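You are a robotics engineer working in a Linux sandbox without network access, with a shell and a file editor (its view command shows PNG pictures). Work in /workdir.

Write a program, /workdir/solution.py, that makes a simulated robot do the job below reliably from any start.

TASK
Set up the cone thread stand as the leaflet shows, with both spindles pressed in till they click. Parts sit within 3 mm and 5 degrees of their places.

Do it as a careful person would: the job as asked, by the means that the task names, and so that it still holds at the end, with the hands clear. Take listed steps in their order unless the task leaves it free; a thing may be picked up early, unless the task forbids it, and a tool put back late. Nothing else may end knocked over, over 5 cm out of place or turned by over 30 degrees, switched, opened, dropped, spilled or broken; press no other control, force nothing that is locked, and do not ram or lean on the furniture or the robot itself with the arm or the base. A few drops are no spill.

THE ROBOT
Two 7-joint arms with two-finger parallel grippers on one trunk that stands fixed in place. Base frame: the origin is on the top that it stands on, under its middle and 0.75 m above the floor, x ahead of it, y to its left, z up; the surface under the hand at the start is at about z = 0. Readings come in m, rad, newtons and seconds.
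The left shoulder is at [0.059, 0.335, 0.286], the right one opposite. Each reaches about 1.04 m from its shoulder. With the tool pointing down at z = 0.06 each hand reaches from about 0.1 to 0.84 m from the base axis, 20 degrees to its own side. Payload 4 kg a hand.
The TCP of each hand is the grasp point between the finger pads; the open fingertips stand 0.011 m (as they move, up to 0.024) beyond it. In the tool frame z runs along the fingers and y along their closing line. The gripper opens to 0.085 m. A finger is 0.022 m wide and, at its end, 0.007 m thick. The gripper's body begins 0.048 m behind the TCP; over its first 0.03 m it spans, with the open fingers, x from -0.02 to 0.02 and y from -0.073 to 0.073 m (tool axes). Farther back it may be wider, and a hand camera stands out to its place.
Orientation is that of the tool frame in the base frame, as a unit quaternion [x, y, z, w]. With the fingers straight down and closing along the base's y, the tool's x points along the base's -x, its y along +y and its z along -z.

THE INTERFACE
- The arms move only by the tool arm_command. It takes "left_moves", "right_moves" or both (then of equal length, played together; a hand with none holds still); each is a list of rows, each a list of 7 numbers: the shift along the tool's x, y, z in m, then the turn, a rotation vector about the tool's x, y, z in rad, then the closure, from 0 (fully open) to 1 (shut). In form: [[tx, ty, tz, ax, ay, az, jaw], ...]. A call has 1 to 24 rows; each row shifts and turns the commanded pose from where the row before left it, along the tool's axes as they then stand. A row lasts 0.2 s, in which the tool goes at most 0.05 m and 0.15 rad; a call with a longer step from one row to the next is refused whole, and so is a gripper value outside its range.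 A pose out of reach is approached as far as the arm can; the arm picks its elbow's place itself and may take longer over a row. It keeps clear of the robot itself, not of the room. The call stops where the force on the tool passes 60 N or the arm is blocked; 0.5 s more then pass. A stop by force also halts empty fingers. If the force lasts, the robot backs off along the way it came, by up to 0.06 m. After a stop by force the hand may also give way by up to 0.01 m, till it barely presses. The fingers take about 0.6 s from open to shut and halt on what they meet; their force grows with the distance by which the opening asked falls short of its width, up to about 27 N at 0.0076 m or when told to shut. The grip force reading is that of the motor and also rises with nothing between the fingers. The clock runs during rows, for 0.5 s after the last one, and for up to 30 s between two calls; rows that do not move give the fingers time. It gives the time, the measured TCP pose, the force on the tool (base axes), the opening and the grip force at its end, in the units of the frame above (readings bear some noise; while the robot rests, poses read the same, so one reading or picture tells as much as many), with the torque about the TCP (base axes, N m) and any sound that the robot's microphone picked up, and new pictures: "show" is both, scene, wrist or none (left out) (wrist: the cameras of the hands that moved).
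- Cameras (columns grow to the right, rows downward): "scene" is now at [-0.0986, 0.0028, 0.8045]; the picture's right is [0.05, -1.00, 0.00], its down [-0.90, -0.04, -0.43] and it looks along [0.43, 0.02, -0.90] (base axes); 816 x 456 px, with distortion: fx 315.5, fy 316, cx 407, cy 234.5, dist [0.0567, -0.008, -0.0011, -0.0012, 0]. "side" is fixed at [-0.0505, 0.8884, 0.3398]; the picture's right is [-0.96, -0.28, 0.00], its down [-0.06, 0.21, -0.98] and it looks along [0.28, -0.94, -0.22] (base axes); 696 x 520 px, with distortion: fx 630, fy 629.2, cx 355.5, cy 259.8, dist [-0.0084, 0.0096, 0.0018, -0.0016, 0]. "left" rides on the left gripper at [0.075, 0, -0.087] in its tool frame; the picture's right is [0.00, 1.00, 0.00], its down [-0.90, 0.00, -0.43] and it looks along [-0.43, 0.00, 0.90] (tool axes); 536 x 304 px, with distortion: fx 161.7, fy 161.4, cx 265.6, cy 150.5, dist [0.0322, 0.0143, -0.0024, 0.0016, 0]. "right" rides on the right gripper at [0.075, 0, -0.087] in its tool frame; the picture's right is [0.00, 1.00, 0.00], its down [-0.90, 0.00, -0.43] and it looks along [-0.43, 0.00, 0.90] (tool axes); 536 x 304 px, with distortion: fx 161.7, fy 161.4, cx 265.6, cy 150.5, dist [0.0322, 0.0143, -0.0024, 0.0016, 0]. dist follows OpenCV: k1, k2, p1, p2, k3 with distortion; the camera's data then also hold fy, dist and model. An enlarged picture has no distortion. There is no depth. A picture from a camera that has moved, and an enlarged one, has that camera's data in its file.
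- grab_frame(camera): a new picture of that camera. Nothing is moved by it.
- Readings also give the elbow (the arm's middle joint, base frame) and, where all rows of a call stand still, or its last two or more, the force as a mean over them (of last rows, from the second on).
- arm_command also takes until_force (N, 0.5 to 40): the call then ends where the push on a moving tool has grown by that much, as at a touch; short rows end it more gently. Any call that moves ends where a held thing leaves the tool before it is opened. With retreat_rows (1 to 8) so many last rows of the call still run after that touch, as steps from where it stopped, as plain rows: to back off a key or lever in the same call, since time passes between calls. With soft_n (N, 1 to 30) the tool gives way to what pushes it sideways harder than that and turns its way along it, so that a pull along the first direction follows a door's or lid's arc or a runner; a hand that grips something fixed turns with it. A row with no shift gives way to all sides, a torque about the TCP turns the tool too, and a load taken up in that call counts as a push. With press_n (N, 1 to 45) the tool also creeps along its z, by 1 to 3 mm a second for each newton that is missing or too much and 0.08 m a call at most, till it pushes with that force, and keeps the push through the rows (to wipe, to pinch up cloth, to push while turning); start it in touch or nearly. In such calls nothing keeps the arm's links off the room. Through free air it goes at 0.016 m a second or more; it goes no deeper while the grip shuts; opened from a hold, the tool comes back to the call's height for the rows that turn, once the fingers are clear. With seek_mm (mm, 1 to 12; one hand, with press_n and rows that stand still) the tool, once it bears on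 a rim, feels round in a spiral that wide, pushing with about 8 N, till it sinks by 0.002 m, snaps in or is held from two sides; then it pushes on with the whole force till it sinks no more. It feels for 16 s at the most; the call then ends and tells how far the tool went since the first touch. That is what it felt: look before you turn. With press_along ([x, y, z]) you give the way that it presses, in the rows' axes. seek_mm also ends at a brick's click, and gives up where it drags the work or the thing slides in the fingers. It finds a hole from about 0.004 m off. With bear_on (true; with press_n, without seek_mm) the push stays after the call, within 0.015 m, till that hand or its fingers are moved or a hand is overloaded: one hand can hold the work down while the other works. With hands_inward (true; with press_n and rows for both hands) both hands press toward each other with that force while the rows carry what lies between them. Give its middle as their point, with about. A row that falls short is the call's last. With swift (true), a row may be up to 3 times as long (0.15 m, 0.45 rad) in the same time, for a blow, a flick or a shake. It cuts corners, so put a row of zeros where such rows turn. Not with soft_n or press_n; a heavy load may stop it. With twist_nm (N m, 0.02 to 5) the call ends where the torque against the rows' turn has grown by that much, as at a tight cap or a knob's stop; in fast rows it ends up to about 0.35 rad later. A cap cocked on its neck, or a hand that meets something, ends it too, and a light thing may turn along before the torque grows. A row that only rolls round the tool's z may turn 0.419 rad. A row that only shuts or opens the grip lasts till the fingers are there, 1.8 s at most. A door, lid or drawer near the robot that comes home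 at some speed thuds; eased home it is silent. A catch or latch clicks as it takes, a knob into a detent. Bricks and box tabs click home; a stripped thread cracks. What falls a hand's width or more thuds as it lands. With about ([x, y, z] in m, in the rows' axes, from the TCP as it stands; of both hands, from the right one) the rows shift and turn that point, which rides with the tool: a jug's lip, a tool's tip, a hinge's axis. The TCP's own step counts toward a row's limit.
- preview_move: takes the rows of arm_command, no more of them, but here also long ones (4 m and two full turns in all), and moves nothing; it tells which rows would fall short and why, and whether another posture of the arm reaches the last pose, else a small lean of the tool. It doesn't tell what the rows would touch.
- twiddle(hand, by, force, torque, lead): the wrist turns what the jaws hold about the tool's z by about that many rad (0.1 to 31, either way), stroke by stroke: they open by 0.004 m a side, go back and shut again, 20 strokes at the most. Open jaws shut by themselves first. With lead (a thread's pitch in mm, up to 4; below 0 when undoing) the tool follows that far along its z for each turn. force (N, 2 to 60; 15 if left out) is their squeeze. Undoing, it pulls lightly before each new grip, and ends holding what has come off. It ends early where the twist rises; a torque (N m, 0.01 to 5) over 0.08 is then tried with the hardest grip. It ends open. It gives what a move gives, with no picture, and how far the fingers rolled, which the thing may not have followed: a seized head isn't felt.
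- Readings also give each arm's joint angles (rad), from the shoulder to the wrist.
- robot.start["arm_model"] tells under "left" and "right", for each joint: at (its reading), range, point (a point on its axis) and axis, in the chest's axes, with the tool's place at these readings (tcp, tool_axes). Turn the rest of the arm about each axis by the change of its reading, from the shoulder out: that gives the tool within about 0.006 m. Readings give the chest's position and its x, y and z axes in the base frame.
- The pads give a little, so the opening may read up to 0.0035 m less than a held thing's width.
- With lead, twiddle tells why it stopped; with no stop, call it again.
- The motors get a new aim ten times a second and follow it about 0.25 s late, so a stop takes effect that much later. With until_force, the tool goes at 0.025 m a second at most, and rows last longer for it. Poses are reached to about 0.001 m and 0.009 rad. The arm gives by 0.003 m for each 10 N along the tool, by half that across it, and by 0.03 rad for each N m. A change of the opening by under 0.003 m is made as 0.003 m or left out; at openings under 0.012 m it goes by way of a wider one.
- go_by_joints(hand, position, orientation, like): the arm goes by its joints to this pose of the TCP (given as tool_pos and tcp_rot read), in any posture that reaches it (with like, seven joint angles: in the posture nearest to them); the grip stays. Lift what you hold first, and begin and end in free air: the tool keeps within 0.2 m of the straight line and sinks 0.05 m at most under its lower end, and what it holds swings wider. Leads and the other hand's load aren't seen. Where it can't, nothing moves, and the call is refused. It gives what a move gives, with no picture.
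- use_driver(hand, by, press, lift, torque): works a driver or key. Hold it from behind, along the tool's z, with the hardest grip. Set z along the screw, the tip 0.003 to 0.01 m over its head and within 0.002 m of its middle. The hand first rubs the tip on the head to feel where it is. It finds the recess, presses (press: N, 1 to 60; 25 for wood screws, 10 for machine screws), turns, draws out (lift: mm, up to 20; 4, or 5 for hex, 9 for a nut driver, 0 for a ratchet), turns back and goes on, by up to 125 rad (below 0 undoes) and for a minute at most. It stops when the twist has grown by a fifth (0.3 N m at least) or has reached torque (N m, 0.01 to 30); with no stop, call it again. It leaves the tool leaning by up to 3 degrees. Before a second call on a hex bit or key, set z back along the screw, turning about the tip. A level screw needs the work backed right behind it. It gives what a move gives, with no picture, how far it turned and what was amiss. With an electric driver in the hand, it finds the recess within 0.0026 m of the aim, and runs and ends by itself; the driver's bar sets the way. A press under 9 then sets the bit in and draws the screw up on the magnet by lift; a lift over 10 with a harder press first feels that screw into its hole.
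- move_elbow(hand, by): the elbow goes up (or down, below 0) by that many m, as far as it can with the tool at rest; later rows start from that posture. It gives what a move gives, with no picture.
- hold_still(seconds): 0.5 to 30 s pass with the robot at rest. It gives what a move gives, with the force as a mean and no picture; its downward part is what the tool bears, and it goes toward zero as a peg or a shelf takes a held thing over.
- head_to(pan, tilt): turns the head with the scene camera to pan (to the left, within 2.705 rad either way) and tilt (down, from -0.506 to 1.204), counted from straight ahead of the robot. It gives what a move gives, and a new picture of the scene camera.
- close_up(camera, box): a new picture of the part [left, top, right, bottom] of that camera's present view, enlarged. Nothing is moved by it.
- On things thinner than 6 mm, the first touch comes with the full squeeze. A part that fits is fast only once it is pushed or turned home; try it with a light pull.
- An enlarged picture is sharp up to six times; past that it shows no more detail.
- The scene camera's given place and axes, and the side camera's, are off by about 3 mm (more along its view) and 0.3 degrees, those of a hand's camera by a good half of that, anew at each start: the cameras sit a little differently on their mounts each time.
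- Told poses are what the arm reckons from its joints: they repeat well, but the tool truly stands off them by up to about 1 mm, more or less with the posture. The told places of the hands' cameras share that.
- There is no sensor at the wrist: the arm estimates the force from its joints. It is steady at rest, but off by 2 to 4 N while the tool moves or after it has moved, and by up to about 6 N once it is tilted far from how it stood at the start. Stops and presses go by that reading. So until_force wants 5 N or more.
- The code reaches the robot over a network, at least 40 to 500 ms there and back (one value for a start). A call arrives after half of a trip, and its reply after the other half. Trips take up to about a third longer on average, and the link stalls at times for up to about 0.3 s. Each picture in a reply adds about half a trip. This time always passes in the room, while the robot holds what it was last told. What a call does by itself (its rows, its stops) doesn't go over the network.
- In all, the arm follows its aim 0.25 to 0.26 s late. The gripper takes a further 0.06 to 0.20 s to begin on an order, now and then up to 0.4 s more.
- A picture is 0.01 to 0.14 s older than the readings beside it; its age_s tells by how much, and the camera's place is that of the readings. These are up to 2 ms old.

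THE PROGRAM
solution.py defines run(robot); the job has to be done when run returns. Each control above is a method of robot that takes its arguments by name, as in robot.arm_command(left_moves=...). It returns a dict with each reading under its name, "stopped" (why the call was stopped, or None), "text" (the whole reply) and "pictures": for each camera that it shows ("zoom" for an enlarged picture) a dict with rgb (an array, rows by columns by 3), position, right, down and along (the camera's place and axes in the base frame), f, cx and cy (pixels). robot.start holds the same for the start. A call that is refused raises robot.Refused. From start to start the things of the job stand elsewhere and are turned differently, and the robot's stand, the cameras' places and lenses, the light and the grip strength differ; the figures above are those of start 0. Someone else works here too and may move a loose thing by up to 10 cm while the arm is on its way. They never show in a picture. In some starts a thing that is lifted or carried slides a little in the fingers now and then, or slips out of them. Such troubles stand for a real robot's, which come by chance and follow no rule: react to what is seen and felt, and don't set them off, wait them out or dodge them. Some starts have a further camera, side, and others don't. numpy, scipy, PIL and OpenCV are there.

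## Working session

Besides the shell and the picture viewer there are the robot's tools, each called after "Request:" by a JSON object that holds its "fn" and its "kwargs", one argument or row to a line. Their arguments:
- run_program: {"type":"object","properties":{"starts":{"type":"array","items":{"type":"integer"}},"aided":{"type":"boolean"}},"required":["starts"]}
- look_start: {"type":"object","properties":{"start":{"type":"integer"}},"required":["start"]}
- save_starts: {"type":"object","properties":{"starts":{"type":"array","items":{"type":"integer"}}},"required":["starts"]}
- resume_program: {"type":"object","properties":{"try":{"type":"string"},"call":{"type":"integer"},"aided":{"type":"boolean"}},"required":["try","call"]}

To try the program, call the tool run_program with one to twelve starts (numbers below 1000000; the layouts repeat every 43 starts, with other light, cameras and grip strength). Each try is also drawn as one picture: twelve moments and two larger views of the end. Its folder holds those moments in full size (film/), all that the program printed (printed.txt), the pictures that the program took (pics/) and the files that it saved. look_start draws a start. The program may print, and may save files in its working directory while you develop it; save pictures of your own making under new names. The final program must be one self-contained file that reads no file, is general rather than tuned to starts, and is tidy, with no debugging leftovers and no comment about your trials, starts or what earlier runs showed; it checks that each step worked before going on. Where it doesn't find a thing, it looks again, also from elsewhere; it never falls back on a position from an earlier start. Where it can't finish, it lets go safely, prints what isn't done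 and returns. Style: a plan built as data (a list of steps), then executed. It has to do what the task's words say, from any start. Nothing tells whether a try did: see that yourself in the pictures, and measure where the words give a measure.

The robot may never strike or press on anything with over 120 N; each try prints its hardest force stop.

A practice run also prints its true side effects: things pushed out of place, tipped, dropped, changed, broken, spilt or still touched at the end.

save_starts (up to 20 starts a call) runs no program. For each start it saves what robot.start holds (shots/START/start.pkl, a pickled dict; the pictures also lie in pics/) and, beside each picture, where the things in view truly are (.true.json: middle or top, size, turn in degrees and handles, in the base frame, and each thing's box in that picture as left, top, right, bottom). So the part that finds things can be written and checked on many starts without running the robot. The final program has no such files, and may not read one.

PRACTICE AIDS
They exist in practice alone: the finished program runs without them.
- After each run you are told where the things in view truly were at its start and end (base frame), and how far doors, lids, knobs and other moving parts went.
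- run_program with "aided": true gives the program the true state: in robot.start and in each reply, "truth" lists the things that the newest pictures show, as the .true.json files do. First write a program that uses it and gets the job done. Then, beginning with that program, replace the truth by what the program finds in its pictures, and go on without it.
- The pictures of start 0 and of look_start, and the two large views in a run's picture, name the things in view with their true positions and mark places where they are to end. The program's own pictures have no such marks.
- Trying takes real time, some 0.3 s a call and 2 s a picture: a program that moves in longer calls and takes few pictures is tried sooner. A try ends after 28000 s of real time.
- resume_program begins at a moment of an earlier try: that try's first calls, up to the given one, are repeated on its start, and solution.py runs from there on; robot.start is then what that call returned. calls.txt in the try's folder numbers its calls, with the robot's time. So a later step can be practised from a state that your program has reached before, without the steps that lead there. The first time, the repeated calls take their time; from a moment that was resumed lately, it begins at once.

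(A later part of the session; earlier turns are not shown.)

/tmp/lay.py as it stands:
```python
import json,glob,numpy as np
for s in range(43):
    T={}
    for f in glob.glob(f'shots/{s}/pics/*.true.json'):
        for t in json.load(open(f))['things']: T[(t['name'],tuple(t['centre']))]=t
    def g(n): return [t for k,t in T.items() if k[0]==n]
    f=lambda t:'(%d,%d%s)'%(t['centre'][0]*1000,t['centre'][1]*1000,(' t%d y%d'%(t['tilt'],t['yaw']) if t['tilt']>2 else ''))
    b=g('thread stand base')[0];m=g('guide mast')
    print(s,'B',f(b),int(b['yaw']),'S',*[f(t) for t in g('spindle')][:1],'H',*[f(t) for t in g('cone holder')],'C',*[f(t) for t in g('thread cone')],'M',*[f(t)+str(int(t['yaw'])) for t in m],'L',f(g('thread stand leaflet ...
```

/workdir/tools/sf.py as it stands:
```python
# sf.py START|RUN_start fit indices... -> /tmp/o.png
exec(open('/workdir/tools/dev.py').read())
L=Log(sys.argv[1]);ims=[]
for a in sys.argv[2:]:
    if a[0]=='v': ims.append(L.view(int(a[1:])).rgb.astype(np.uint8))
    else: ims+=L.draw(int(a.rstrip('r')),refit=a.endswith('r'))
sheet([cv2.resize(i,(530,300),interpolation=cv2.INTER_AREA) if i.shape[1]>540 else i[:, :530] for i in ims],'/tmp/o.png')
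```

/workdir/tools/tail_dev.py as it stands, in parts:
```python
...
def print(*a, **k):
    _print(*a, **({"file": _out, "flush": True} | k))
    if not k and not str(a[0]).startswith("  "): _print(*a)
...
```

```bash
cd /workdir && python3 /tmp/lay.py; cp /tmp/lay.py tools/lay.py; cat runs/012_start5/trace.txt | cut -c1-220 | head -80
```

```text
0 B (286,59) -107 S (310,335) H (176,290) (288,242) C (69,-235) (254,-159) M (315,-195)-90 L (533,166)
1 B (313,-12) -18 S (360,285) H (295,307) (217,177) C (251,-332) (287,-197) M (360,-247)-88 L (551,-81)
2 B (246,15) -72 S (362,322) H (373,146) (302,302) C (193,-362) (318,-164) M (377,-227)-84 L (569,97)
3 B (310,7) 6 S (376,307) H (314,279) (324,190) C (234,-365) (268,-159) M (363,-239)-91 L (576,-79)
4 B (254,-26) 147 S (337,301) H (413,200 t18 y8) (252,136 t18 y-13) C (199,-273) (261,-165) M (351,-241)-88 L (554,-52)
5 B (235,25) 113 S (378,310) H (396,133) (234,207 t20 y111) C (236,-324) (160,-96 t96 y-162) M (354,-253)-91 L (546,-105)
6 B (232,-134) 166 S (308,139) H (156,34 t20 y-42) (366,46 t17 y20) C (199,-568 t96 y11) (257,-365) M (315,-395)-90 L (529,-222)
7 B (216,73) -54 S (332,355) H (145,232) (359,258) C (92,-215) (137,-21 t96 y-48) M (318,-214)-92 L (507,-15)
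8 B (282,-25) 91 S (363,287) H (195,184) (380,194) C (136,-256 t96 y82) (288,-178) M (365,-245)-90 L (556,-86)
9 B (215,20) 158 S (344,285) H (302,210) (236,152) C (185,-297) (231,-187) M (380,-248)-93 L (579,-121)
10 B (218,-28) 84 S (360,285) H (244,138 t14 y65) (407,148 t18 y-25) C (160,-321) (293,-214) M (365,-245)-90 L (556,-8)
11 B (183,-180) 104 S (310,85) H (222,54) (300,-11) C (185,-483) (277,-411) M (334,-439)-87 L (521,-252)
12 B (305,-191) 21 S (360,135) H (269,169) (275,-6 t14 y30) C (238,-564 t96 y-21) (306,-327) M (363,-393)-89 L (537,-221)
13 B (236,12) -123 S (349,276) H (307,161) (275,297) C (158,-387 t96 y-53) (265,-181) M (349,-253)-95 L (566,87)
14 B (327,-1) 49 S (361,302) H (307,319) (279,165 t17 y164) C (255,-408 t96 y151) (296,-190) M (365,-245)-90 L (556,32)
15 B (239,-178) -64 S (360,135) H (350,39) (241,8) C (153,-542 t96 y137) (230,-379) M (365,-395)-90 L (537,-226)
16 B (219,-227) 69 S (310,85) H (328,-61 t14 y-98) (245,-3) C (158,-617 t96 y-30) (183,-408) M (315,-445)-90 L (513,-174)
17 B (243,-125) 24 S (311,128) H (242,127) (201,25) C (194,-442) (131,-250 t96 y42) M (324,-389)-92 L (504,-201)
18 B (314,5) -124 S (358,275) H (360,162) (218,192) C (246,-281) (181,-112 t96 y42) M (395,-244)-87 L (559,-36)
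19 B (331,-11) -110 S (366,293) H (237,252) (417,213 t17 y94) C (249,-289) (267,-184) M (376,-234)-83 L (569,3)
20 B (263,158) 155 S (294,445) H (250,383) (149,331) C (92,-213) (216,-1) M (304,-76)-90 L (518,79)
21 B (286,16) 16 S (304,329) H (204,318) (167,217) C (81,-217) (246,-129) M (329,-194)-84 L (517,69)
22 B (251,6) -10 S (350,278) H (242,327 t13 y80) (280,150) C (190,-337) (299,-196) M (379,-274)-94 L (547,55)
23 B (263,-105) 11 S (361,139) H (253,159) (274,62) C (221,-475) (258,-391) M (350,-406)-93 L (562,-45)
24 B (263,-159) -179 S (344,201) H (210,75) (338,86) C (260,-391) (242,-223 t63 y55) M (365,-345)-90 L (561,-94)
25 B (282,-13) 7 S (360,294) H (414,253 t16 y-126) (200,143) C (212,-292) (307,-214) M (368,-242)-93 L (589,-71)
26 B (250,-25) 176 S (360,278) H (254,329 t18 y20) (405,188 t15 y49) C (230,-310) (284,-193) M (360,-243)-91 L (584,4)
27 B (311,-215) -2 S (363,76) H (292,65) (271,-58 t20 y-152) C (196,-589 t96 y-47) (165,-385 t96 y81) M (381,-456)-97 L (578,-144)
28 B (254,35) 4 S (374,302) H (242,249) (286,159 t19 y72) C (237,-319) (235,-88 t96 y-178) M (382,-242)-88 L (563,24)
29 B (245,21) -80 S (359,298) H (270,249) (407,213 t18 y-90) C (189,-419 t96 y152) (256,-100 t71 y-167) M (369,-248)-89 L (581,26)
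30 B (227,-91) 93 S (325,185) H (208,188) (360,91 t17 y-19) C (170,-416) (213,-204 t64 y56) M (306,-340)-90 L (502,-16)
31 B (321,99) -133 S (360,385) H (413,328 t16 y-153) (279,284) C (145,-253) (280,-147) M (364,-134)-86 L (561,115)
32 B (228,-165) -60 S (363,145) H (374,28) (202,86 t15 y83) C (151,-424 t96 y-133) (170,-324 t96 y87) M (377,-448)-106 L (545,-28)
33 B (328,2) 5 S (343,307) H (263,173) (377,190) C (186,-296) (241,-181) M (376,-249)-95 L (562,20)
34 B (216,60) 80 S (304,361) H (186,330) (350,242) C (70,-233) (178,-163) M (315,-195)-90 L (502,-70)
35 B (330,12) -126 S (346,290) H (299,262) (337,190) C (133,-265 t96 y84) (276,-221) M (365,-245)-90 L (571,67)
36 B (232,110) 178 S (388,389) H (347,268) (225,306 t17 y21) C (97,-239) (224,15 t96 y168) M (368,-147)-90 L (567,162)
37 B (263,94) -35 S (360,385) H (290,390) (231,267) C (153,-242) (340,-89) M (389,-158)-103 L (582,31)
38 B (297,123) 27 S (354,389) H (256,428 t18 y-110) (255,333) C (97,-185) (294,-60) M (371,-140)-93 L (546,177)
39 B (223,-16) 158 S (357,289) H (367,164) (237,314) C (257,-415 t96 y9) (263,-236) M (365,-245)-90 L (548,40)
40 B (339,14) 97 S (347,285) H (286,163) (213,205) C (229,-331) (153,-177 t96 y-108) M (373,-279)-100 L (546,90)
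41 B (325,53) -2 S (364,387) H (206,243 t15 y-54) (413,409 t18 y-1) C (49,-212) (274,-117) M (365,-145)-90 L (578,33)
42 B (275,-24) -34 S (363,296) H (206,213 t17 y-161) (226,138 t13 y-73) C (147,-289 t96 y96) (318,-219) M (379,-255)-92 L (575,6)
#1 preview_move ['every row is in reach']
#2 t=6 cpu=0 left 24 {} [0.3531, 0.3589, 0.3676] F [2.0, -1.7, -1.3] w 0.0853 q [-0.2, -0.0, -0.1, 1.7, 0.0, 1.5, 0.2]  
#3 t=7 cpu=0 left 3 {} [0.3494, 0.3703, 0.3706] F [2.2, -0.9, -1.2] w 0.0853 q [-0.3, -0.0, -0.1, 1.7, -0.0, 1.5, 0.2]  
   fit0 calibrate PADS ['l0'] q0.87/0.87 [0.87] [0.66] at [348.2 369.7 369.5] moved [-1.2 -0.6 -1.1] lean 179.8
#5 preview_move ['every row is in reach']
#6 t=13 cpu=0 right 24 {} [0.3548, -0.3655, 0.3675] F [0.9, 0.6, -0.7] w 0.0853 q [-0.7, -0.0, -0.6, 1.7, 0.0, 1.5, 0.2]  
#7 t=14 cpu=0 right 3 {} [0.3501, -0.3698, 0.37] F [0.3, 1.6, 0.8] w 0.0853 q [-0.7, -0.0, -0.5, 1.7, -0.0, 1.5, 0.2]  
   fit1 calibrate PADS ['r1'] q0.89/0.89 [0.89] [0.61] at [ 353.4 -370.6  372.8] moved [ 3.3 -0.8  2.8] lean 179.6
#9 head_to []
   fit6 spot LEAFLET ['s3'] q0.94/0.85 [0.94] [1.] at [ 538.  -101.8    0.7] moved [-0.3 -1.5  0.1] lean 0.1
   fit23 spot BASE ['s8', 'l9'] q0.88/0.88 [0.85 0.91] [1. 1.] at [236.1  25.   -1. ] moved [-3.8  1.4 -1. ] lean 0.0
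   fit40 spot SPINDLE_BOARD ['l10', 's11'] q0.74/0.74 [0.77 0.71] [1. 1.] at [332.2 253.8   0.5] moved [ 0.7 -0.   0.4] lean 0.0
   fit57 spot MAST_BOARD ['r12', 's13'] q0.75/0.70 [0.73 0.78] [1. 1.] at [ 294.7 -253.7   -0.4] moved [-7.2  3.9 -0.3] lean 0.0
   fit58 spot MAST ['r14', 's15'] q0.61/0.61 [0.61 0.61] [1.   0.91] at [ 353.2 -252.9    4.8] moved [-1.4  1.4 -2.9] lean 0.3
   fit59 spot SPINDLE ['l16', 's17'] q0.75/0.75 [0.85 0.65] [1. 1.] at [384.4 258.2   8.1] moved [-2.2 -3.9 -0.5] lean 1.5
   fit60 spot SPINDLE ['l18', 's19'] q0.77/0.77 [0.86 0.68] [1. 1.] at [377.1 309.1   7.5] moved [-2.  -2.4 -1.1] lean 0.9
   fit77 spot RED_CONE ['r20', 's21'] q0.63/0.61 [0.72 0.54] [1. 1.] at [ 236.4 -325.1    4.2] moved [ 0.6 -0.8  0.4] lean 1.3
   fit78 spot RED_CONE ['r22', 's23'] q0.32/0.29 [0.39 0.26] [1. 1.] at [ 201.  -316.2   10.5] moved [-2.2 -1.7 -0.5] lean 56.9
   fit95 spot BLUE_CONE ['s24', 'r25'] q0.69/0.69 [0.81 0.57] [1. 1.] at [ 188.2 -134.6   30.3] moved [ 0.6 -1.4  0.9] lean 96.7
   fit112 spot HOLDER ['l26', 's27'] q0.76/0.62 [0.83 0.7 ] [1. 1.] at [395.9 129.5  -5.3] moved [-5.1 -0.5 -7.8] lean 1.8
   fit113 spot HOLDER ['l28', 's29'] q0.80/0.77 [0.83 0.76] [1. 1.] at [238.7 207.6   6.3] moved [0.9 1.  2.1] lean 19.2
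   fit130 spot HOLDER ['l30', 's31'] q0.75/0.60 [0.83 0.68] [1. 1.] at [395.8 129.5  -5.5] moved [-5.1 -0.6 -8. ] lean 1.7
   fit131 spot HOLDER ['l32', 's33'] q0.43/0.38 [0.33 0.54] [1. 1.] at [381.  126.5  25.6] moved [-5.1  0.2  1.9] lean 107.2
   fit132 spot HOLDER ['l34', 's35'] q0.35/0.27 [0.15 0.55] [1. 1.] at [376.4 123.8  40.2] moved [-1.5 -2.6 -1.1] lean 162.5
   fit133 spot HOLDER ['l36', 's37'] q0.36/0.31 [0.58 0.14] [1. 1.] at [398.3 150.7  43.3] moved [0.  1.6 2.2] lean 157.9
#46 t=61 cpu=38 left 1 {} [0.3494, 0.3703, 0.3705] F [2.3, -0.9, -1.1] w 0.0377 q [-0.3, -0.0, -0.1, 1.7, -0.0, 1.5, 0.2]  
#47 preview_move ['every row is in reach']
#48 t=64 cpu=38 left 11 {} [0.4039, 0.2413, 0.1821] F [2.1, -2.0, -1.9] w 0.0377 q [0.1, 0.4, -0.4, 1.8, 0.3, 1.2, 0.3]  
   fit134 follow SPINDLE ['l38'] q0.72/0.72 [0.72] [1.] at [384.8 260.7   7.3] moved [ 0.4  2.6 -0.7] lean 0.0
#50 t=65 cpu=38 left 1 {} [0.4016, 0.2406, 0.1832] F [0.4, -1.6, -1.1] w 0.0377 q [0.1, 0.4, -0.3, 1.8, 0.3, 1.2, 0.3]  
#51 t=68 cpu=38 left 10 {'until_force': 7} [0.393, 0.2492, 0.1381] F [2.4, -0.7, -1.2] w 0.0377 q [0.1, 0.5, -0.3, 1.9, 0.3, 1.0, 0.3]  
   fit135 follow SPINDLE ['l39'] q0.78/0.78 [0.78] [1.] at [385.  261.2   7.9] moved [0.2 0.4 0.5] lean 0.4
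#53 t=69 cpu=38 left 1 {} [0.3944, 0.2492, 0.1375] F [2.6, -0.3, -0.3] w 0.0377 q [0.1, 0.5, -0.3, 1.9, 0.3, 1.0, 0.3]  
#54 t=71 cpu=38 left 9 {'until_force': 7} [0.3873, 0.2581, 0.0965] F [3.5, 0.0, -0.6] w 0.0377 q [0.1, 0.6, -0.3, 2.0, 0.4, 0.9, 0.2]  
   fit136 follow SPINDLE ['l40'] q0.72/0.72 [0.72] [1.] at [384.6 261.6   7.5] moved [-0.4  0.4 -0.3] lean 0.3
#56 t=72 cpu=39 left 1 {'until_force': 7} [0.3873, 0.2593, 0.0961] F [3.3, -0.1, -0.6] w 0.0377 q [0.1, 0.6, -0.3, 2.0, 0.4, 0.9, 0.2]  
#57 t=73 cpu=39 left 1 {} [0.3872, 0.2593, 0.0962] F [3.3, -0.2, -0.5] w 0.0082 q [0.1, 0.6, -0.3, 2.0, 0.4, 0.9, 0.2]  
#58 t=75 cpu=39 left 3 {} [0.3869, 0.2586, 0.1292] F [1.1, -1.1, -3.0] w 0.0082 q [0.1, 0.5, -0.3, 1.9, 0.3, 1.0, 0.3]  
#59 preview_move ['every row is in reach']
#60 t=78 cpu=39 left 16 {} [0.2626, -0.0286, 0.1525] F [3.5, -0.2, -3.2] w 0.0082 q [0.7, 0.6, -0.3, 1.7, -0.0, 1.1, -0.9]  
   fit137 follow BASE ['l41'] q0.76/0.76 [0.76] [0.99] at [235.5  25.   -0.9] moved [-0.6  0.   0.1] lean 0.1
#62 t=81 cpu=39 left 8 {'until_force': 7} [0.2624, -0.028, 0.1145] F [3.7, -0.5, -1.3] w 0.0082 q [0.7, 0.6, -0.3, 1.7, -0.0, 1.0, -0.9]  
   fit138 register BASE ['l42'] q0.84/0.84 [0.84] [0.72] at [235.1  25.1  -0.3] moved [-0.4  0.1  0.7] lean 0.3
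   fit139 register BASE ['s43'] q0.92/0.91 [0.92] [0.89] at [240.9  23.   -2.7] moved [ 5.4 -2.  -1.8] lean 0.3
   fit140 register BASE ['r44'] q0.85/0.85 [0.85] [0.66] at [235.6  24.4  -1.4] moved [ 0.1 -0.6 -0.4] lean 0.0
   fit141 gauge SPINDLE ['l42', 's43', 'r44'] q0.76/0.76 [0.92 0.45 0.83] [0.57 0.43 0.56] at [260.8 -28.   25.2] moved [ 0.8  0.1 -0.6] lean 0.7
  align spindle [-2.31 -0.5  -2.16] 0.62 [0.92 0.45 0.83] [0.57 0.43 0.56] [0.39 0.32 0.42]
#66 t=82 cpu=39 left 1 {'until_force': 7} [0.2602, -0.0288, 0.1125] F [4.6, -1.6, -1.5] w 0.0082 q [0.7, 0.6, -0.3, 1.7, -0.0, 1.0, -0.8]  
   fit142 register BASE ['l45'] q0.84/0.84 [0.84] [0.71] at [235.3  25.   -0.3] moved [-0.2  0.   0.7] lean 0.3
   fit143 register BASE ['s46'] q0.91/0.90 [0.91] [0.88] at [235.6  25.   -1.2] moved [ 0.1  0.  -0.3] lean 0.2
   fit144 register BASE ['r47'] q0.84/0.84 [0.84] [0.66] at [235.5  24.5  -1.5] moved [ 0.  -0.5 -0.6] lean 0.0
   fit145 gauge SPINDLE ['l45', 's46', 'r47'] q0.81/0.81 [0.91 0.59 0.88] [0.57 0.43 0.56] at [258.  -28.6  23.2] moved [0.3 0.1 0. ] lean 0.2
  align spindle [ 0.46  0.14 -0.2 ] 0.17 [0.91 0.59 0.88] [0.57 0.43 0.56] [0.38 0.33 0.41]
#70 t=84 cpu=39 left 1 {'until_force': 7} [0.2611, -0.0288, 0.1127] F [3.2, -1.9, -2.5] w 0.0082 q [0.7, 0.6, -0.3, 1.7, -0.0, 1.0, -0.8]  
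   fit146 register BASE ['l48'] q0.85/0.85 [0.85] [0.72] at [235.1  25.   -0.3] moved [-0.4 -0.   0.6] lean 0.3
   fit147 register BASE ['s49'] q0.91/0.91 [0.91] [0.88] at [235.5  25.   -0.9] moved [-0.1 -0.   0. ] lean 0.1
   fit148 register BASE ['r50'] q0.87/0.87 [0.87] [0.66] at [235.7  24.1  -1.2] moved [ 0.2 -0.9 -0.2] lean 0.1
   fit149 gauge SPINDLE ['l48', 's49', 'r50'] q0.78/0.78 [0.9  0.53 0.85] [0.57 0.43 0.56] at [258.3 -28.7  23.3] moved [ 0.1 -0.1 -0.1] lean 0.4
  align spindle [ 0.14  0.19 -0.31] 0.4 [0.9  0.53 0.85] [0.57 0.43 0.56] [0.38 0.33 0.41]
#74 t=86 cpu=39 left 6 {'until_force': 7} [0.2616, -0.0291, 0.1026] F [3.0, -2.1, -2.1] w 0.0082 q [0.7, 0.7, -0.3, 1.7, -0.0, 1.0, -0.8]  
  entered False 7.1
#75 t=89 cpu=39 left 9 {'until_force': 7} [0.2618, -0.0293, 0.0965] F [2.0, -1.6, 0.0] w 0.0082 q [0.7, 0.7, -0.3, 1.7, -0.0, 0.9, -0.8] stopped in row 8 (left hand): the force on the tool changed by as much as was asked
  down True 1.0 False
#76 t=90 cpu=39 left 5 {'until_force': 25} [0.2612, -0.0293, 0.0954] F [-0.3, 0.8, 13.2] w 0.0082 q [0.7, 0.7, -0.3, 1.7, -0.0, 0.9, -0.8]  ['heard: snap']
  pressed False -0.1 True
#77 t=92 cpu=39 left 1 {} [0.2609, -0.0285, 0.0951] F [1.2, -2.3, -1.6] w 0.0289 q [0.7, 0.7, -0.3, 1.7, -0.0, 0.9, -0.8]  
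#78 t=94 cpu=39 left 4 {} [0.2825, -0.0321, 0.1664] F [2.2, -1.0, -2.3] w 0.0289 q [0.7, 0.6, -0.3, 1.6, -0.0, 1.2, -0.8]  
   fit150 register BASE ['l51'] q0.86/0.86 [0.86] [0.56] at [234.7  25.2  -0.9] moved [-0.8  0.1 -0. ] lean 0.2
   fit151 register BASE ['s52'] q0.89/0.89 [0.89] [0.93] at [235.7  25.   -1.4] moved [ 0.2  0.  -0.5] lean 0.1
   fit152 register BASE ['r53'] q0.83/0.83 [0.83] [0.7] at [235.3  25.2  -2.4] moved [-0.2  0.2 -1.5] lean 0.0
   fit153 gauge SPINDLE ['l51', 's52', 'r53'] q0.76/0.76 [0.82 0.69 0.77] [1. 1. 1.] at [258.3 -28.5   6.6] moved [-0.2 -0.   0.5] lean 0.3
  seated [0.06 0.19 0.49] 0.3 [0.82 0.69 0.77]
done: press the left spindle into the base
#82 t=96 cpu=40 left 1 {} [0.2825, -0.032, 0.1662] F [2.3, -1.3, -2.3] w 0.0377 q [0.7, 0.6, -0.3, 1.6, -0.0, 1.2, -0.8]  
#83 preview_move ['every row is in reach']
#84 t=100 cpu=40 left 14 {} [0.4307, 0.3182, 0.1722] F [3.1, -1.0, -0.8] w 0.0377 q [-0.1, 0.7, -0.1, 1.5, -0.0, 1.5, -0.2]  
   fit154 follow SPINDLE ['l54'] q0.77/0.77 [0.77] [1.] at [376.3 309.4   7. ] moved [-0.8  0.4 -0.5] lean 0.0
#86 t=101 cpu=40 left 1 {} [0.4284, 0.3173, 0.1737] F [2.6, -1.1, -1.5] w 0.0377 q [-0.1, 0.7, -0.1, 1.5, -0.0, 1.5, -0.2]  
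#87 t=104 cpu=40 left 10 {'until_force': 7} [0.404, 0.3132, 0.1315] F [2.7, -1.4, -0.2] w 0.0377 q [-0.1, 0.7, -0.1, 1.6, -0.0, 1.3, -0.2]  
   fit155 follow SPINDLE ['l55'] q0.79/0.79 [0.79] [1.] at [376.1 309.6   7.1] moved [-0.2  0.2  0.2] lean 0.1
```

View /workdir/runs/012_start5/film.png

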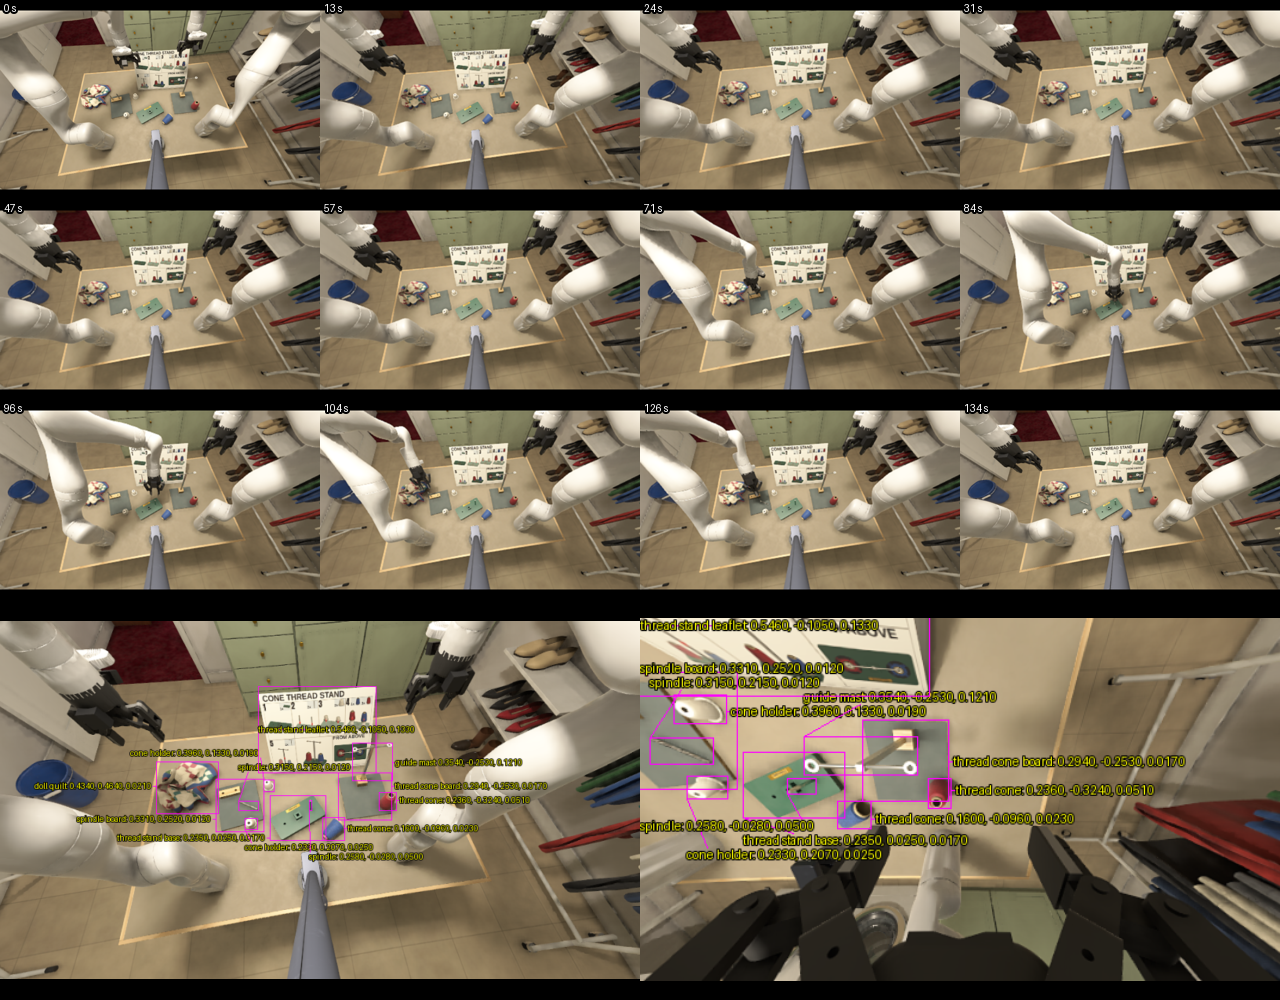

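```bash
cd /workdir && grep -n "spot" runs/012_start2/trace.txt | cut -c1-190 | sed -n 1,40p; python3 tools/sf.py 2 97 115 135 155
```

```text
10:   fit6 spot LEAFLET ['s3'] q0.96/0.86 [0.96] [1.] at [564.4 102.    0.4] moved [1.1 0.3 0.1] lean 0.0
11:   fit23 spot BASE ['s8', 'l9'] q0.83/0.83 [0.74 0.92] [1. 1.] at [245.9  16.7  -1. ] moved [-6.  -6.5 -1. ] lean 0.1
12:   fit40 spot SPINDLE_BOARD ['l10', 's11'] q0.79/0.79 [0.78 0.79] [1. 1.] at [317.7 266.5   0.2] moved [-4.4 -1.7  0.2] lean 0.1
13:   fit57 spot MAST_BOARD ['s12', 'r13'] q0.75/0.67 [0.76 0.73] [1. 1.] at [ 318.7 -232.3   -1. ] moved [-7.2 -7.6 -0.8] lean 0.1
14:   fit58 spot MAST_BOARD ['s14', 'r15'] q0.65/0.59 [0.63 0.68] [1. 1.] at [ 317.9 -233.    -0.7] moved [-0.8  2.5 -0.9] lean 0.2
15:   fit59 spot MAST_BOARD ['s16', 'r17'] q0.67/0.60 [0.65 0.69] [1. 1.] at [ 317.9 -232.3   -1. ] moved [-4.  -8.4 -0.9] lean 0.1
16:   fit60 spot MAST_BOARD ['s18', 'r19'] q0.54/0.47 [0.51 0.58] [1. 1.] at [ 320.6 -227.7   -0. ] moved [-1.9 -1.4 -0.1] lean 0.0
17:   fit61 spot MAST ['r20', 's21'] q0.63/0.63 [0.59 0.68] [1. 1.] at [ 376.3 -222.3    1.8] moved [-2.1  4.4 -5.3] lean 0.5
18:   fit62 spot SPINDLE ['l22', 's23'] q0.71/0.71 [0.81 0.62] [1. 1.] at [368.6 272.2   9.8] moved [-3.4 -3.2  1.5] lean 1.5
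19:   fit63 spot SPINDLE ['l24', 's25'] q0.75/0.75 [0.87 0.62] [1. 1.] at [360.5 322.3   8.6] moved [-3.4 -2.4  0.3] lean 1.6
20:   fit80 spot RED_CONE ['s26', 'r27'] q0.72/0.70 [0.63 0.8 ] [1. 1.] at [ 193.6 -361.4   -3.5] moved [  0.5 -10.1  -5.4] lean 1.0
21:   fit97 spot BLUE_CONE ['s28', 'r29'] q0.54/0.52 [0.58 0.5 ] [1.   0.86] at [ 317.7 -161.7    2.5] moved [-6.1 -5.4 -0.7] lean 1.4
22:   fit98 spot BLUE_CONE ['l30', 's31'] q0.27/0.21 [0.29 0.25] [1. 1.] at [419.4 407.4  22.3] moved [-0.7  2.5 -3.2] lean 90.0
23:   fit115 spot HOLDER ['l32', 's33'] q0.51/0.33 [0.31 0.71] [1. 1.] at [305.5 306.8   1.4] moved [-4.7 -5.4 -1.6] lean 0.2
24:   fit116 spot HOLDER ['s34', 'l35'] q0.83/0.65 [0.73 0.93] [1. 1.] at [373.3 147.4  -0.7] moved [-6.4 -5.9 -3.1] lean 0.1
25:   fit117 spot HOLDER ['l36', 's37'] q0.75/0.59 [0.88 0.63] [1. 1.] at [302.  303.1   6.9] moved [1.3 0.5 3.3] lean 0.5
26:   fit118 spot HOLDER ['l38', 's39'] q0.53/0.45 [0.66 0.4 ] [1. 1.] at [308.7 306.9  39.1] moved [0.6 0.3 0.9] lean 174.5
27:   fit135 spot HOLDER ['l40', 's41'] q0.49/0.34 [0.26 0.73] [1. 1.] at [305.6 305.7   4.2] moved [-4.7 -6.5  1.1] lean 0.6
28:   fit136 spot HOLDER ['l42', 's43'] q0.75/0.58 [0.88 0.62] [1. 1.] at [302.1 303.1   7.1] moved [1.4 0.5 3.5] lean 0.5
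29:   fit137 spot HOLDER ['l44', 's45'] q0.49/0.42 [0.63 0.35] [1. 1.] at [308.7 306.9  38.8] moved [0.5 0.3 0.6] lean 174.6
30:   fit138 spot HOLDER ['l46', 's47'] q0.40/0.34 [0.21 0.59] [1. 1.] at [299.9 301.2  24.1] moved [ 1.2 -0.2 -0.7] lean 108.9
31:   fit155 spot BLUE_CONE ['s52', 'r53'] q0.54/0.51 [0.57 0.49] [1.   0.86] at [ 317.6 -161.5    1.8] moved [-6.2 -5.1 -1.3] lean 1.4
32:   fit156 spot BLUE_CONE ['s54', 'r55'] q0.28/0.25 [0.32 0.22] [1.   0.85] at [ 304.9 -150.7   40.2] moved [ 1.6  0.  -1.3] lean 115.7
33:   fit157 spot BLUE_CONE ['l56', 's57'] q0.27/0.22 [0.32 0.23] [1. 1.] at [419.6 408.2  18.7] moved [-0.5  3.3 -6.9] lean 89.6
38:   fit170 spot BLUE_CONE ['s62', 'r63'] q0.65/0.62 [0.67 0.62] [1. 1.] at [ 319.2 -161.6    5.1] moved [-4.6 -5.2  2. ] lean 0.7
39:   fit171 spot BLUE_CONE ['s64', 'r65'] q0.26/0.22 [0.35 0.15] [1.   0.84] at [ 300.9 -148.1   48. ] moved [-2.6  2.7  6.3] lean 115.6
```

View /tmp/o.png

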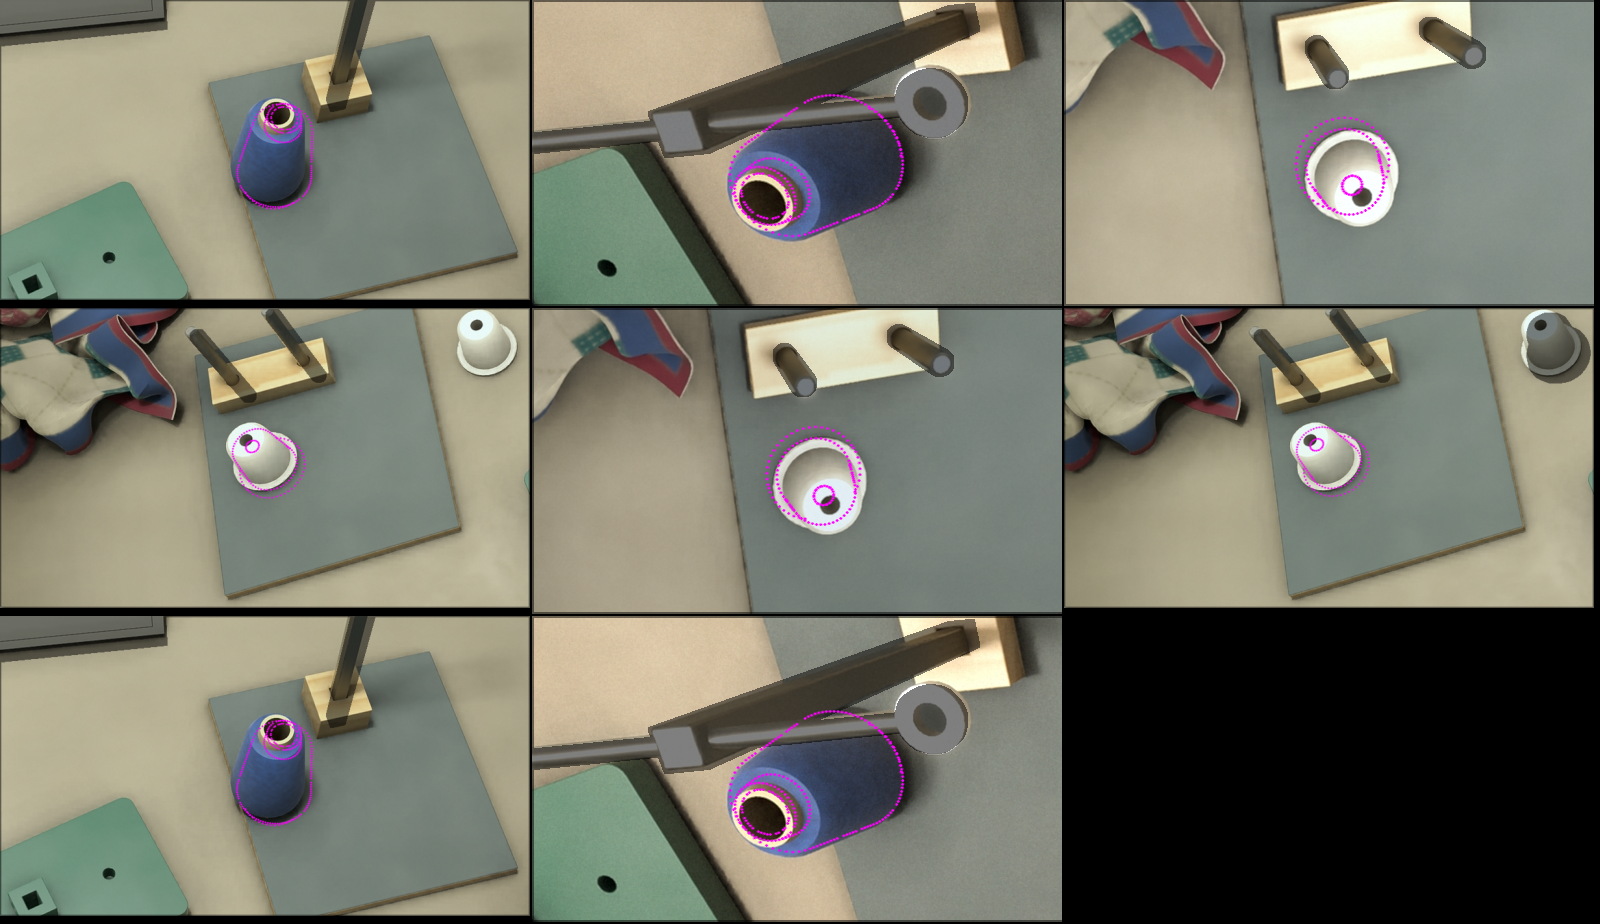

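```bash
cd /workdir && grep -n "MAST \|CONE " runs/012_start1/trace.txt | grep -v spot | cut -c1-190; python3 tools/sf.py 1 $(grep "MAST " runs/012_start1/trace.txt | sed 's/ *fit\([0-9]*\).*/\1/' | sed -n '1,5p;$p')
```

```text
232:   fit216 follow RED_CONE ['r101'] q0.72/0.72 [0.72] [1.] at [ 250.3 -330.7    7.9] moved [ 0.9 -0.   1.7] lean 1.3
235:   fit217 follow RED_CONE ['r102'] q0.77/0.77 [0.77] [1.] at [ 251.8 -331.5    8. ] moved [ 1.5 -0.8  0.2] lean 1.1
238:   fit218 follow RED_CONE ['r103'] q0.78/0.78 [0.78] [0.9] at [ 252.4 -332.3    8.4] moved [ 0.6 -0.8  0.4] lean 2.0
249:   fit223 gauge RED_CONE ['r105', 's106', 'l107'] q0.72/0.71 [0.76 0.7  0.74] [0.43 0.9  0.32] at [254.5   4.8  97.5] moved [-2.6 -1.2 -1. ] lean 2.4
255:   fit227 gauge RED_CONE ['r108', 's109', 'l110'] q0.75/0.75 [0.78 0.74 0.74] [0.42 0.88 0.34] at [256.8   5.2  95. ] moved [-0.2 -0.1 -0.1] lean 0.5
268:   fit231 gauge RED_CONE ['r111', 's112', 'l113'] q0.67/0.67 [0.61 0.75 0.62] [0.96 1.   0.69] at [257.2   6.6  23.1] moved [0.3 0.8 1.2] lean 0.5
274:   fit232 follow BLUE_CONE ['r114'] q0.56/0.50 [0.56] [1.] at [ 286.2 -190.6    7.6] moved [0.4 4.7 1.3] lean 6.2
277:   fit233 follow BLUE_CONE ['r115'] q0.63/0.63 [0.63] [1.] at [ 286.6 -194.9    7.6] moved [ 0.4 -4.3  0. ] lean 1.7
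280:   fit234 follow BLUE_CONE ['r116'] q0.71/0.71 [0.71] [1.] at [ 286.6 -194.     7.9] moved [-0.   0.9  0.3] lean 2.4
292:   fit239 gauge BLUE_CONE ['r118', 's119', 'l120'] q0.65/0.65 [0.67 0.63 0.67] [0.36 0.75 0.44] at [365.8 -28.4  96.2] moved [-2.2  1.6 -1.2] lean 2.3
298:   fit243 gauge BLUE_CONE ['r121', 's122', 'l123'] q0.65/0.65 [0.65 0.65 0.65] [0.36 0.74 0.45] at [368.4 -29.2  95.3] moved [-0.   0.4 -0.2] lean 0.0
311:   fit247 gauge BLUE_CONE ['r124', 's125', 'l126'] q0.63/0.62 [0.61 0.63 0.65] [0.99 0.99 0.98] at [367.2 -29.2  23.3] moved [-1.  -0.1  1.6] lean 0.1
317:   fit248 follow MAST ['r127'] q0.59/0.59 [0.59] [1.] at [ 359.9 -245.5    4.6] moved [ 1.2 -0.7  0.1] lean 0.5
320:   fit249 follow MAST ['r128'] q0.57/0.57 [0.57] [1.] at [ 360.7 -246.5    6.2] moved [ 0.8 -1.   1.6] lean 0.4
323:   fit250 follow MAST ['r129'] q0.57/0.57 [0.57] [1.] at [ 361.3 -247.9    6.9] moved [ 0.5 -1.4  0.6] lean 0.7
334:   fit255 gauge MAST ['r131', 's132', 'l133'] q0.64/0.64 [0.47 0.71 0.8 ] [0.51 0.57 0.31] at [309.1 -10.3  41.4] moved [-3.   0.6  1.7] lean 1.1
340:   fit259 gauge MAST ['r134', 's135', 'l136'] q0.66/0.66 [0.52 0.7  0.78] [0.52 0.57 0.39] at [310.8  -9.9  37.1] moved [ 0.2  0.2 -0.5] lean 0.6
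346:   fit263 gauge MAST ['r137', 's138', 'l139'] q0.67/0.67 [0.51 0.72 0.82] [0.53 0.58 0.38] at [312.4 -12.2  37. ] moved [-0.4  0.  -0.2] lean 0.1
352:   fit267 gauge MAST ['r140', 's141', 'l142'] q0.68/0.68 [0.51 0.76 0.8 ] [0.53 0.55 0.38] at [313.3 -11.4  36.7] moved [ 0.4 -0.1  0.3] lean 0.3
358:   fit271 gauge MAST ['r143', 's144', 'l145'] q0.66/0.66 [0.51 0.71 0.8 ] [0.53 0.57 0.39] at [312.3 -10.7  37.1] moved [-0.4  0.2 -0.1] lean 0.3
371:   fit275 gauge MAST ['r146', 's147', 'l148'] q0.63/0.63 [0.53 0.63 0.76] [0.77 0.83 0.53] at [312.5 -11.8   7.4] moved [ 0.  -0.7  0.8] lean 0.2
```

View /tmp/o.png

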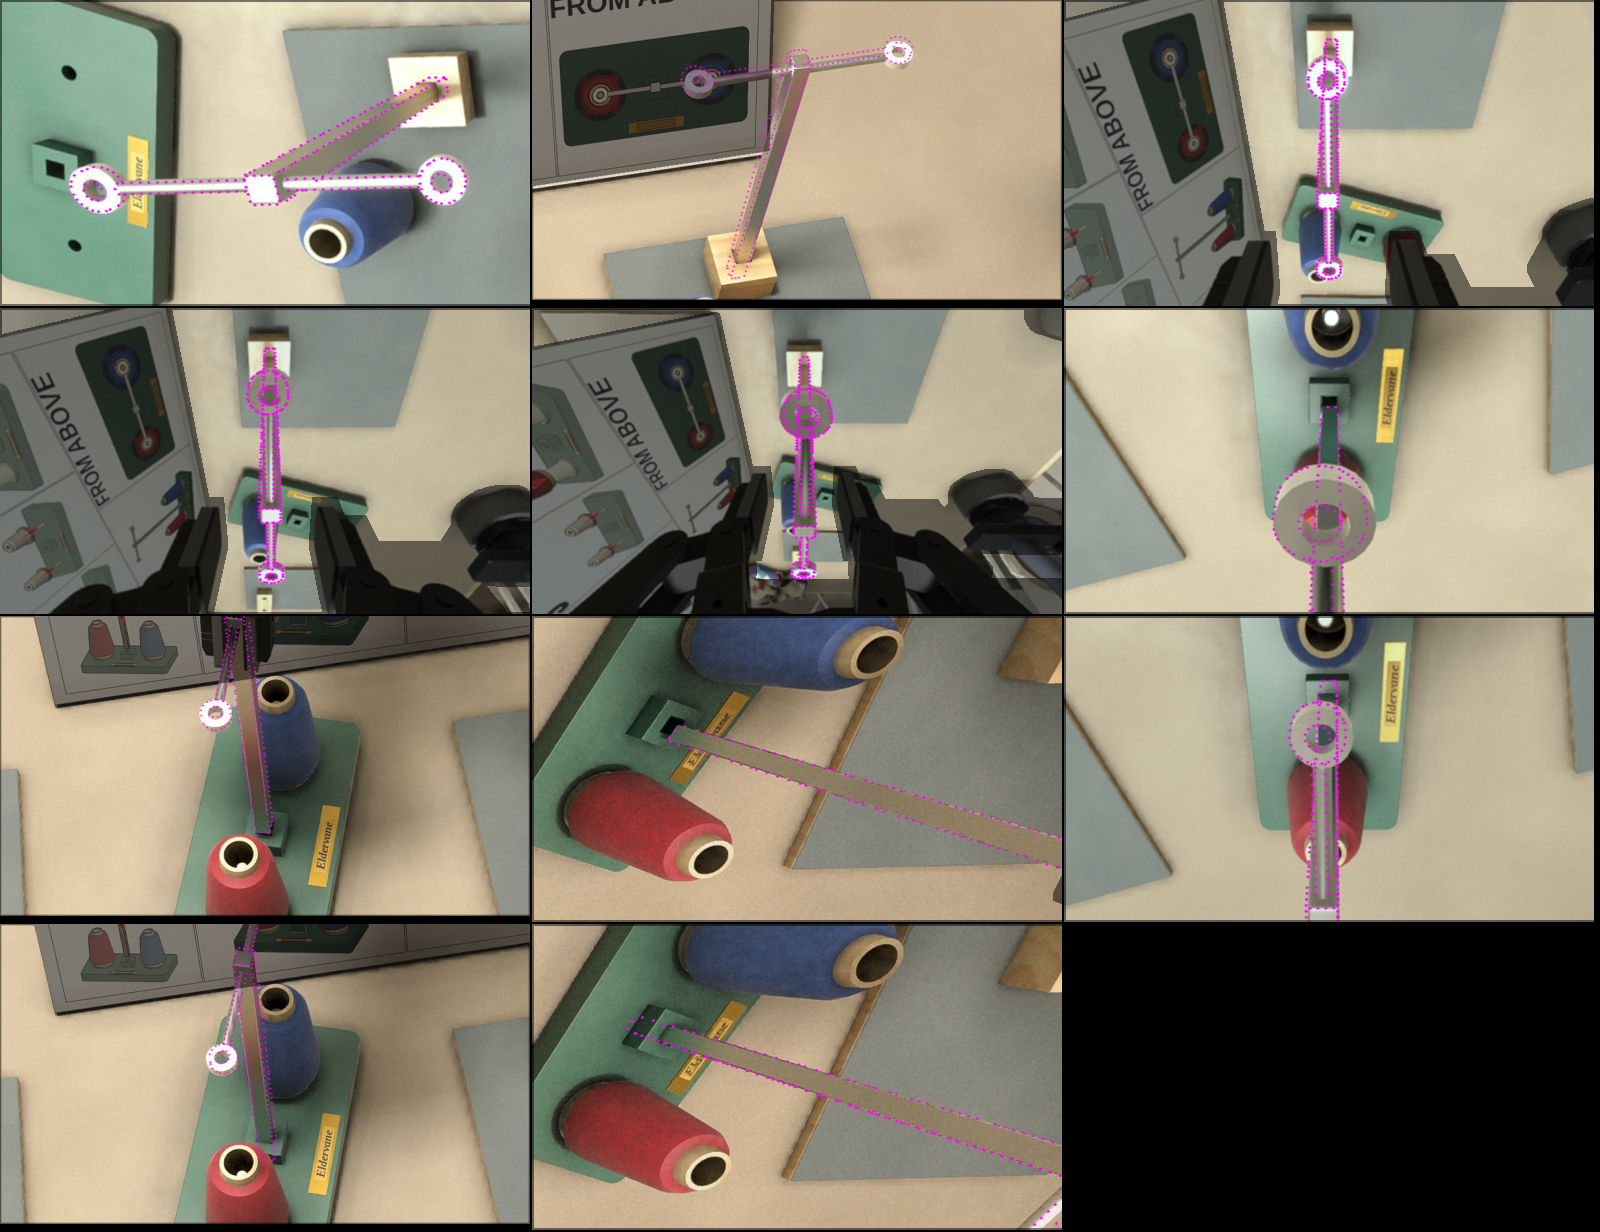

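```bash
cd /workdir && cat tools/cal.py; python3 -c "
import json
for t in json.load(open('shots/5/pics/000_scene.true.json'))['things']: print(t)
" | cut -c1-330; python3 -c "
import pickle
s=pickle.load(open('shots/5/start.pkl','rb'));print(s['arm_model']['left']['range'])"
```

```text
exec(open('/workdir/tools/dev.py').read())
D=dataset()
W5=pickle.load(open('/workdir/runs/005_start0/log.pkl','rb'))
def base(hx=98,hy=50,r=8,top=22,hole=59,hr=4.4,bh=13,bt=34,sh=5.5,lx=30,ly=7,lc=-38,z0=2):
    return (Shape().body([(r,z0),(r,top)],half=(hx-r,hy-r)).block((-bh,bh),(-bh,bh),(top,bt)).mark((hole,0,top),hr).mark((-hole,0,top),hr)
       .mark((0,0,bt),half=(sh,sh)).mark((0,lc,top+.5),half=(lx,ly)))
def tune(build,par,cases,rounds=2,step=(0.6,0.2)):
    # cases: (view,pose,play)
    for rd in range(rounds):
        sh=build(**par);ms=[fit(sh,p,[v],pl) for v,p,pl in cases]
        print('quality',np.round([m.quality for m in ms],2))
        def sc(par):
            sh=build(**par);t=0
            for (v,_,_),m in zip(cases,ms):
                o=Outline.of(sh,m.pose,v,v.screen,500);pl,st=edges_near(v,o,4)
                t+=np.average((st*np.exp(-.5*(pl/(1.5 if rd==0 else 1))**2)).max(1),weights=o.weight)
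            return t
        cur=sc(par)
        for k in par:
            for s in (step[0],-step[0],step[1],-step[1]):
                for _ in range(8):
                    q=dict(par);q[k]=round(q[k]+s,2);n=sc(q)
                    if n>cur+1e-4: par,cur=q,n
                    else: break
        print(par,cur/len(cases))
    return par,ms
if __name__=='__main__':
    cases=[]
    for s,d in list(D.items())[:8]:
        P=tpose(truth(d,'thread stand base')[0])
        for p in d['views']:
            if p['tag']=='thread stand base' and p['cam']!='right': cases.append((mkview(p),P,Play((3,3,3),(.4,.4,.6),P)))
    P=frame([0.286,0.059,0],UP*-107*DEG)
    for p in W5[:6]: cases.append((mkview(p),P,Play((2,2,2),(.4,.4,.6),P)))
    t=time.time()
    par,ms=tune(base,dict(hx=98,hy=50,r=8,top=22,hole=59,hr=4.4,bh=13,bt=34,sh=5.5,lx=30,ly=7,lc=-38,z0=2),cases)
    print(time.time()-t)
    print(np.array([(m.pose[:3,3]-c[1][:3,3])*1000 for m,c in zip(ms,cases)]).mean(0))
    sh=base(**par)
    sheet([overlay(cases[i][0],[(sh,ms[i].pose,(255,0,255))],k,20) for i,k in((0,1),(1,2),(-2,2),(-1,2))],'/tmp/o.png')
{'name': 'thread stand base', 'centre': [0.235, 0.025, 0.017], 'size': [0.196, 0.1, 0.034], 'yaw': 113.0, 'tilt': 0, 'foot_top_z': [0.0, 0.034], 'box': [347, 232, 418, 290]}
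{'name': 'cone holder', 'centre': [0.396, 0.133, 0.019], 'size': [0.044, 0.042, 0.037], 'yaw': -93.0, 'tilt': 0, 'foot_top_z': [0.0, 0.037], 'box': [340, 211, 353, 226]}
{'name': 'thread cone', 'centre': [0.236, -0.324, 0.051], 'size': [0.054, 0.052, 0.085], 'yaw': 151.0, 'tilt': 0, 'foot_top_z': [0.008, 0.093], 'box': [486, 230, 508, 253]}
{'name': 'cone holder', 'centre': [0.234, 0.207, 0.025], 'size': [0.044, 0.042, 0.037], 'yaw': 111.0, 'tilt': 20, 'foot_top_z': [-0.001, 0.051], 'box': [314, 259, 330, 274]}
{'name': 'thread cone', 'centre': [0.16, -0.096, 0.023], 'size': [0.054, 0.052, 0.085], 'yaw': -162.0, 'tilt': 96, 'foot_top_z': [-0.016, 0.061], 'box': [413, 262, 442, 291]}
{'name': 'guide mast', 'centre': [0.354, -0.253, 0.121], 'size': [0.132, 0.014, 0.225], 'yaw': -91.0, 'tilt': 0, 'foot_top_z': [0.008, 0.233], 'box': [453, 168, 504, 214]}
{'name': 'spindle', 'centre': [0.378, 0.31, 0.051], 'size': [0.008, 0.008, 0.085], 'yaw': -82.0, 'tilt': 0, 'foot_top_z': [0.008, 0.093], 'box': [278, 215, 290, 229]}
{'name': 'spindle', 'centre': [0.386, 0.26, 0.051], 'size': [0.008, 0.008, 0.085], 'yaw': -82.0, 'tilt': 0, 'foot_top_z': [0.008, 0.093], 'box': [296, 211, 306, 225]}
{'name': 'thread stand leaflet', 'centre': [0.546, -0.105, 0.133], 'size': [0.42, 0.193, 0.265], 'yaw': -93.0, 'tilt': 0, 'foot_top_z': [0.0, 0.265], 'box': [337, 98, 484, 202]}
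{'name': 'spindle board', 'centre': [0.331, 0.252, 0.012], 'size': [0.16, 0.19, 0.024], 'yaw': -82.0, 'tilt': 0, 'foot_top_z': [0.0, 0.024], 'box': [280, 211, 339, 276]}
{'name': 'thread cone board', 'centre': [0.294, -0.253, 0.017], 'size': [0.18, 0.19, 0.034], 'yaw': -91.0, 'tilt': 0, 'foot_top_z': [0.0, 0.034], 'box': [435, 205, 503, 264]}
{'name': 'doll quilt', 'centre': [0.434, 0.464, 0.021], 'corners': [[0.541, 0.369, 0.01], [0.516, 0.541, 0.001], [0.34, 0.518, 0.025], [0.343, 0.368, 0.013]], 'top_z': 0.063, 'own_corners': [[0.407, 0.5, 0.001], [0.343, 0.368, 0.013], [0.494, 0.375, 0.001], [0.448, 0.553, 0.005]], 'lies_open': 0.28, 'box': [206, 187, 283, 252]}
[[-3.05433, 3.05433], [-2.19911, 2.19911], [-3.05433, 3.05433], [0.03491, 2.53073], [-3.05433, 3.05433], [-2.04204, 2.04204], [-3.05433, 3.05433]]
```

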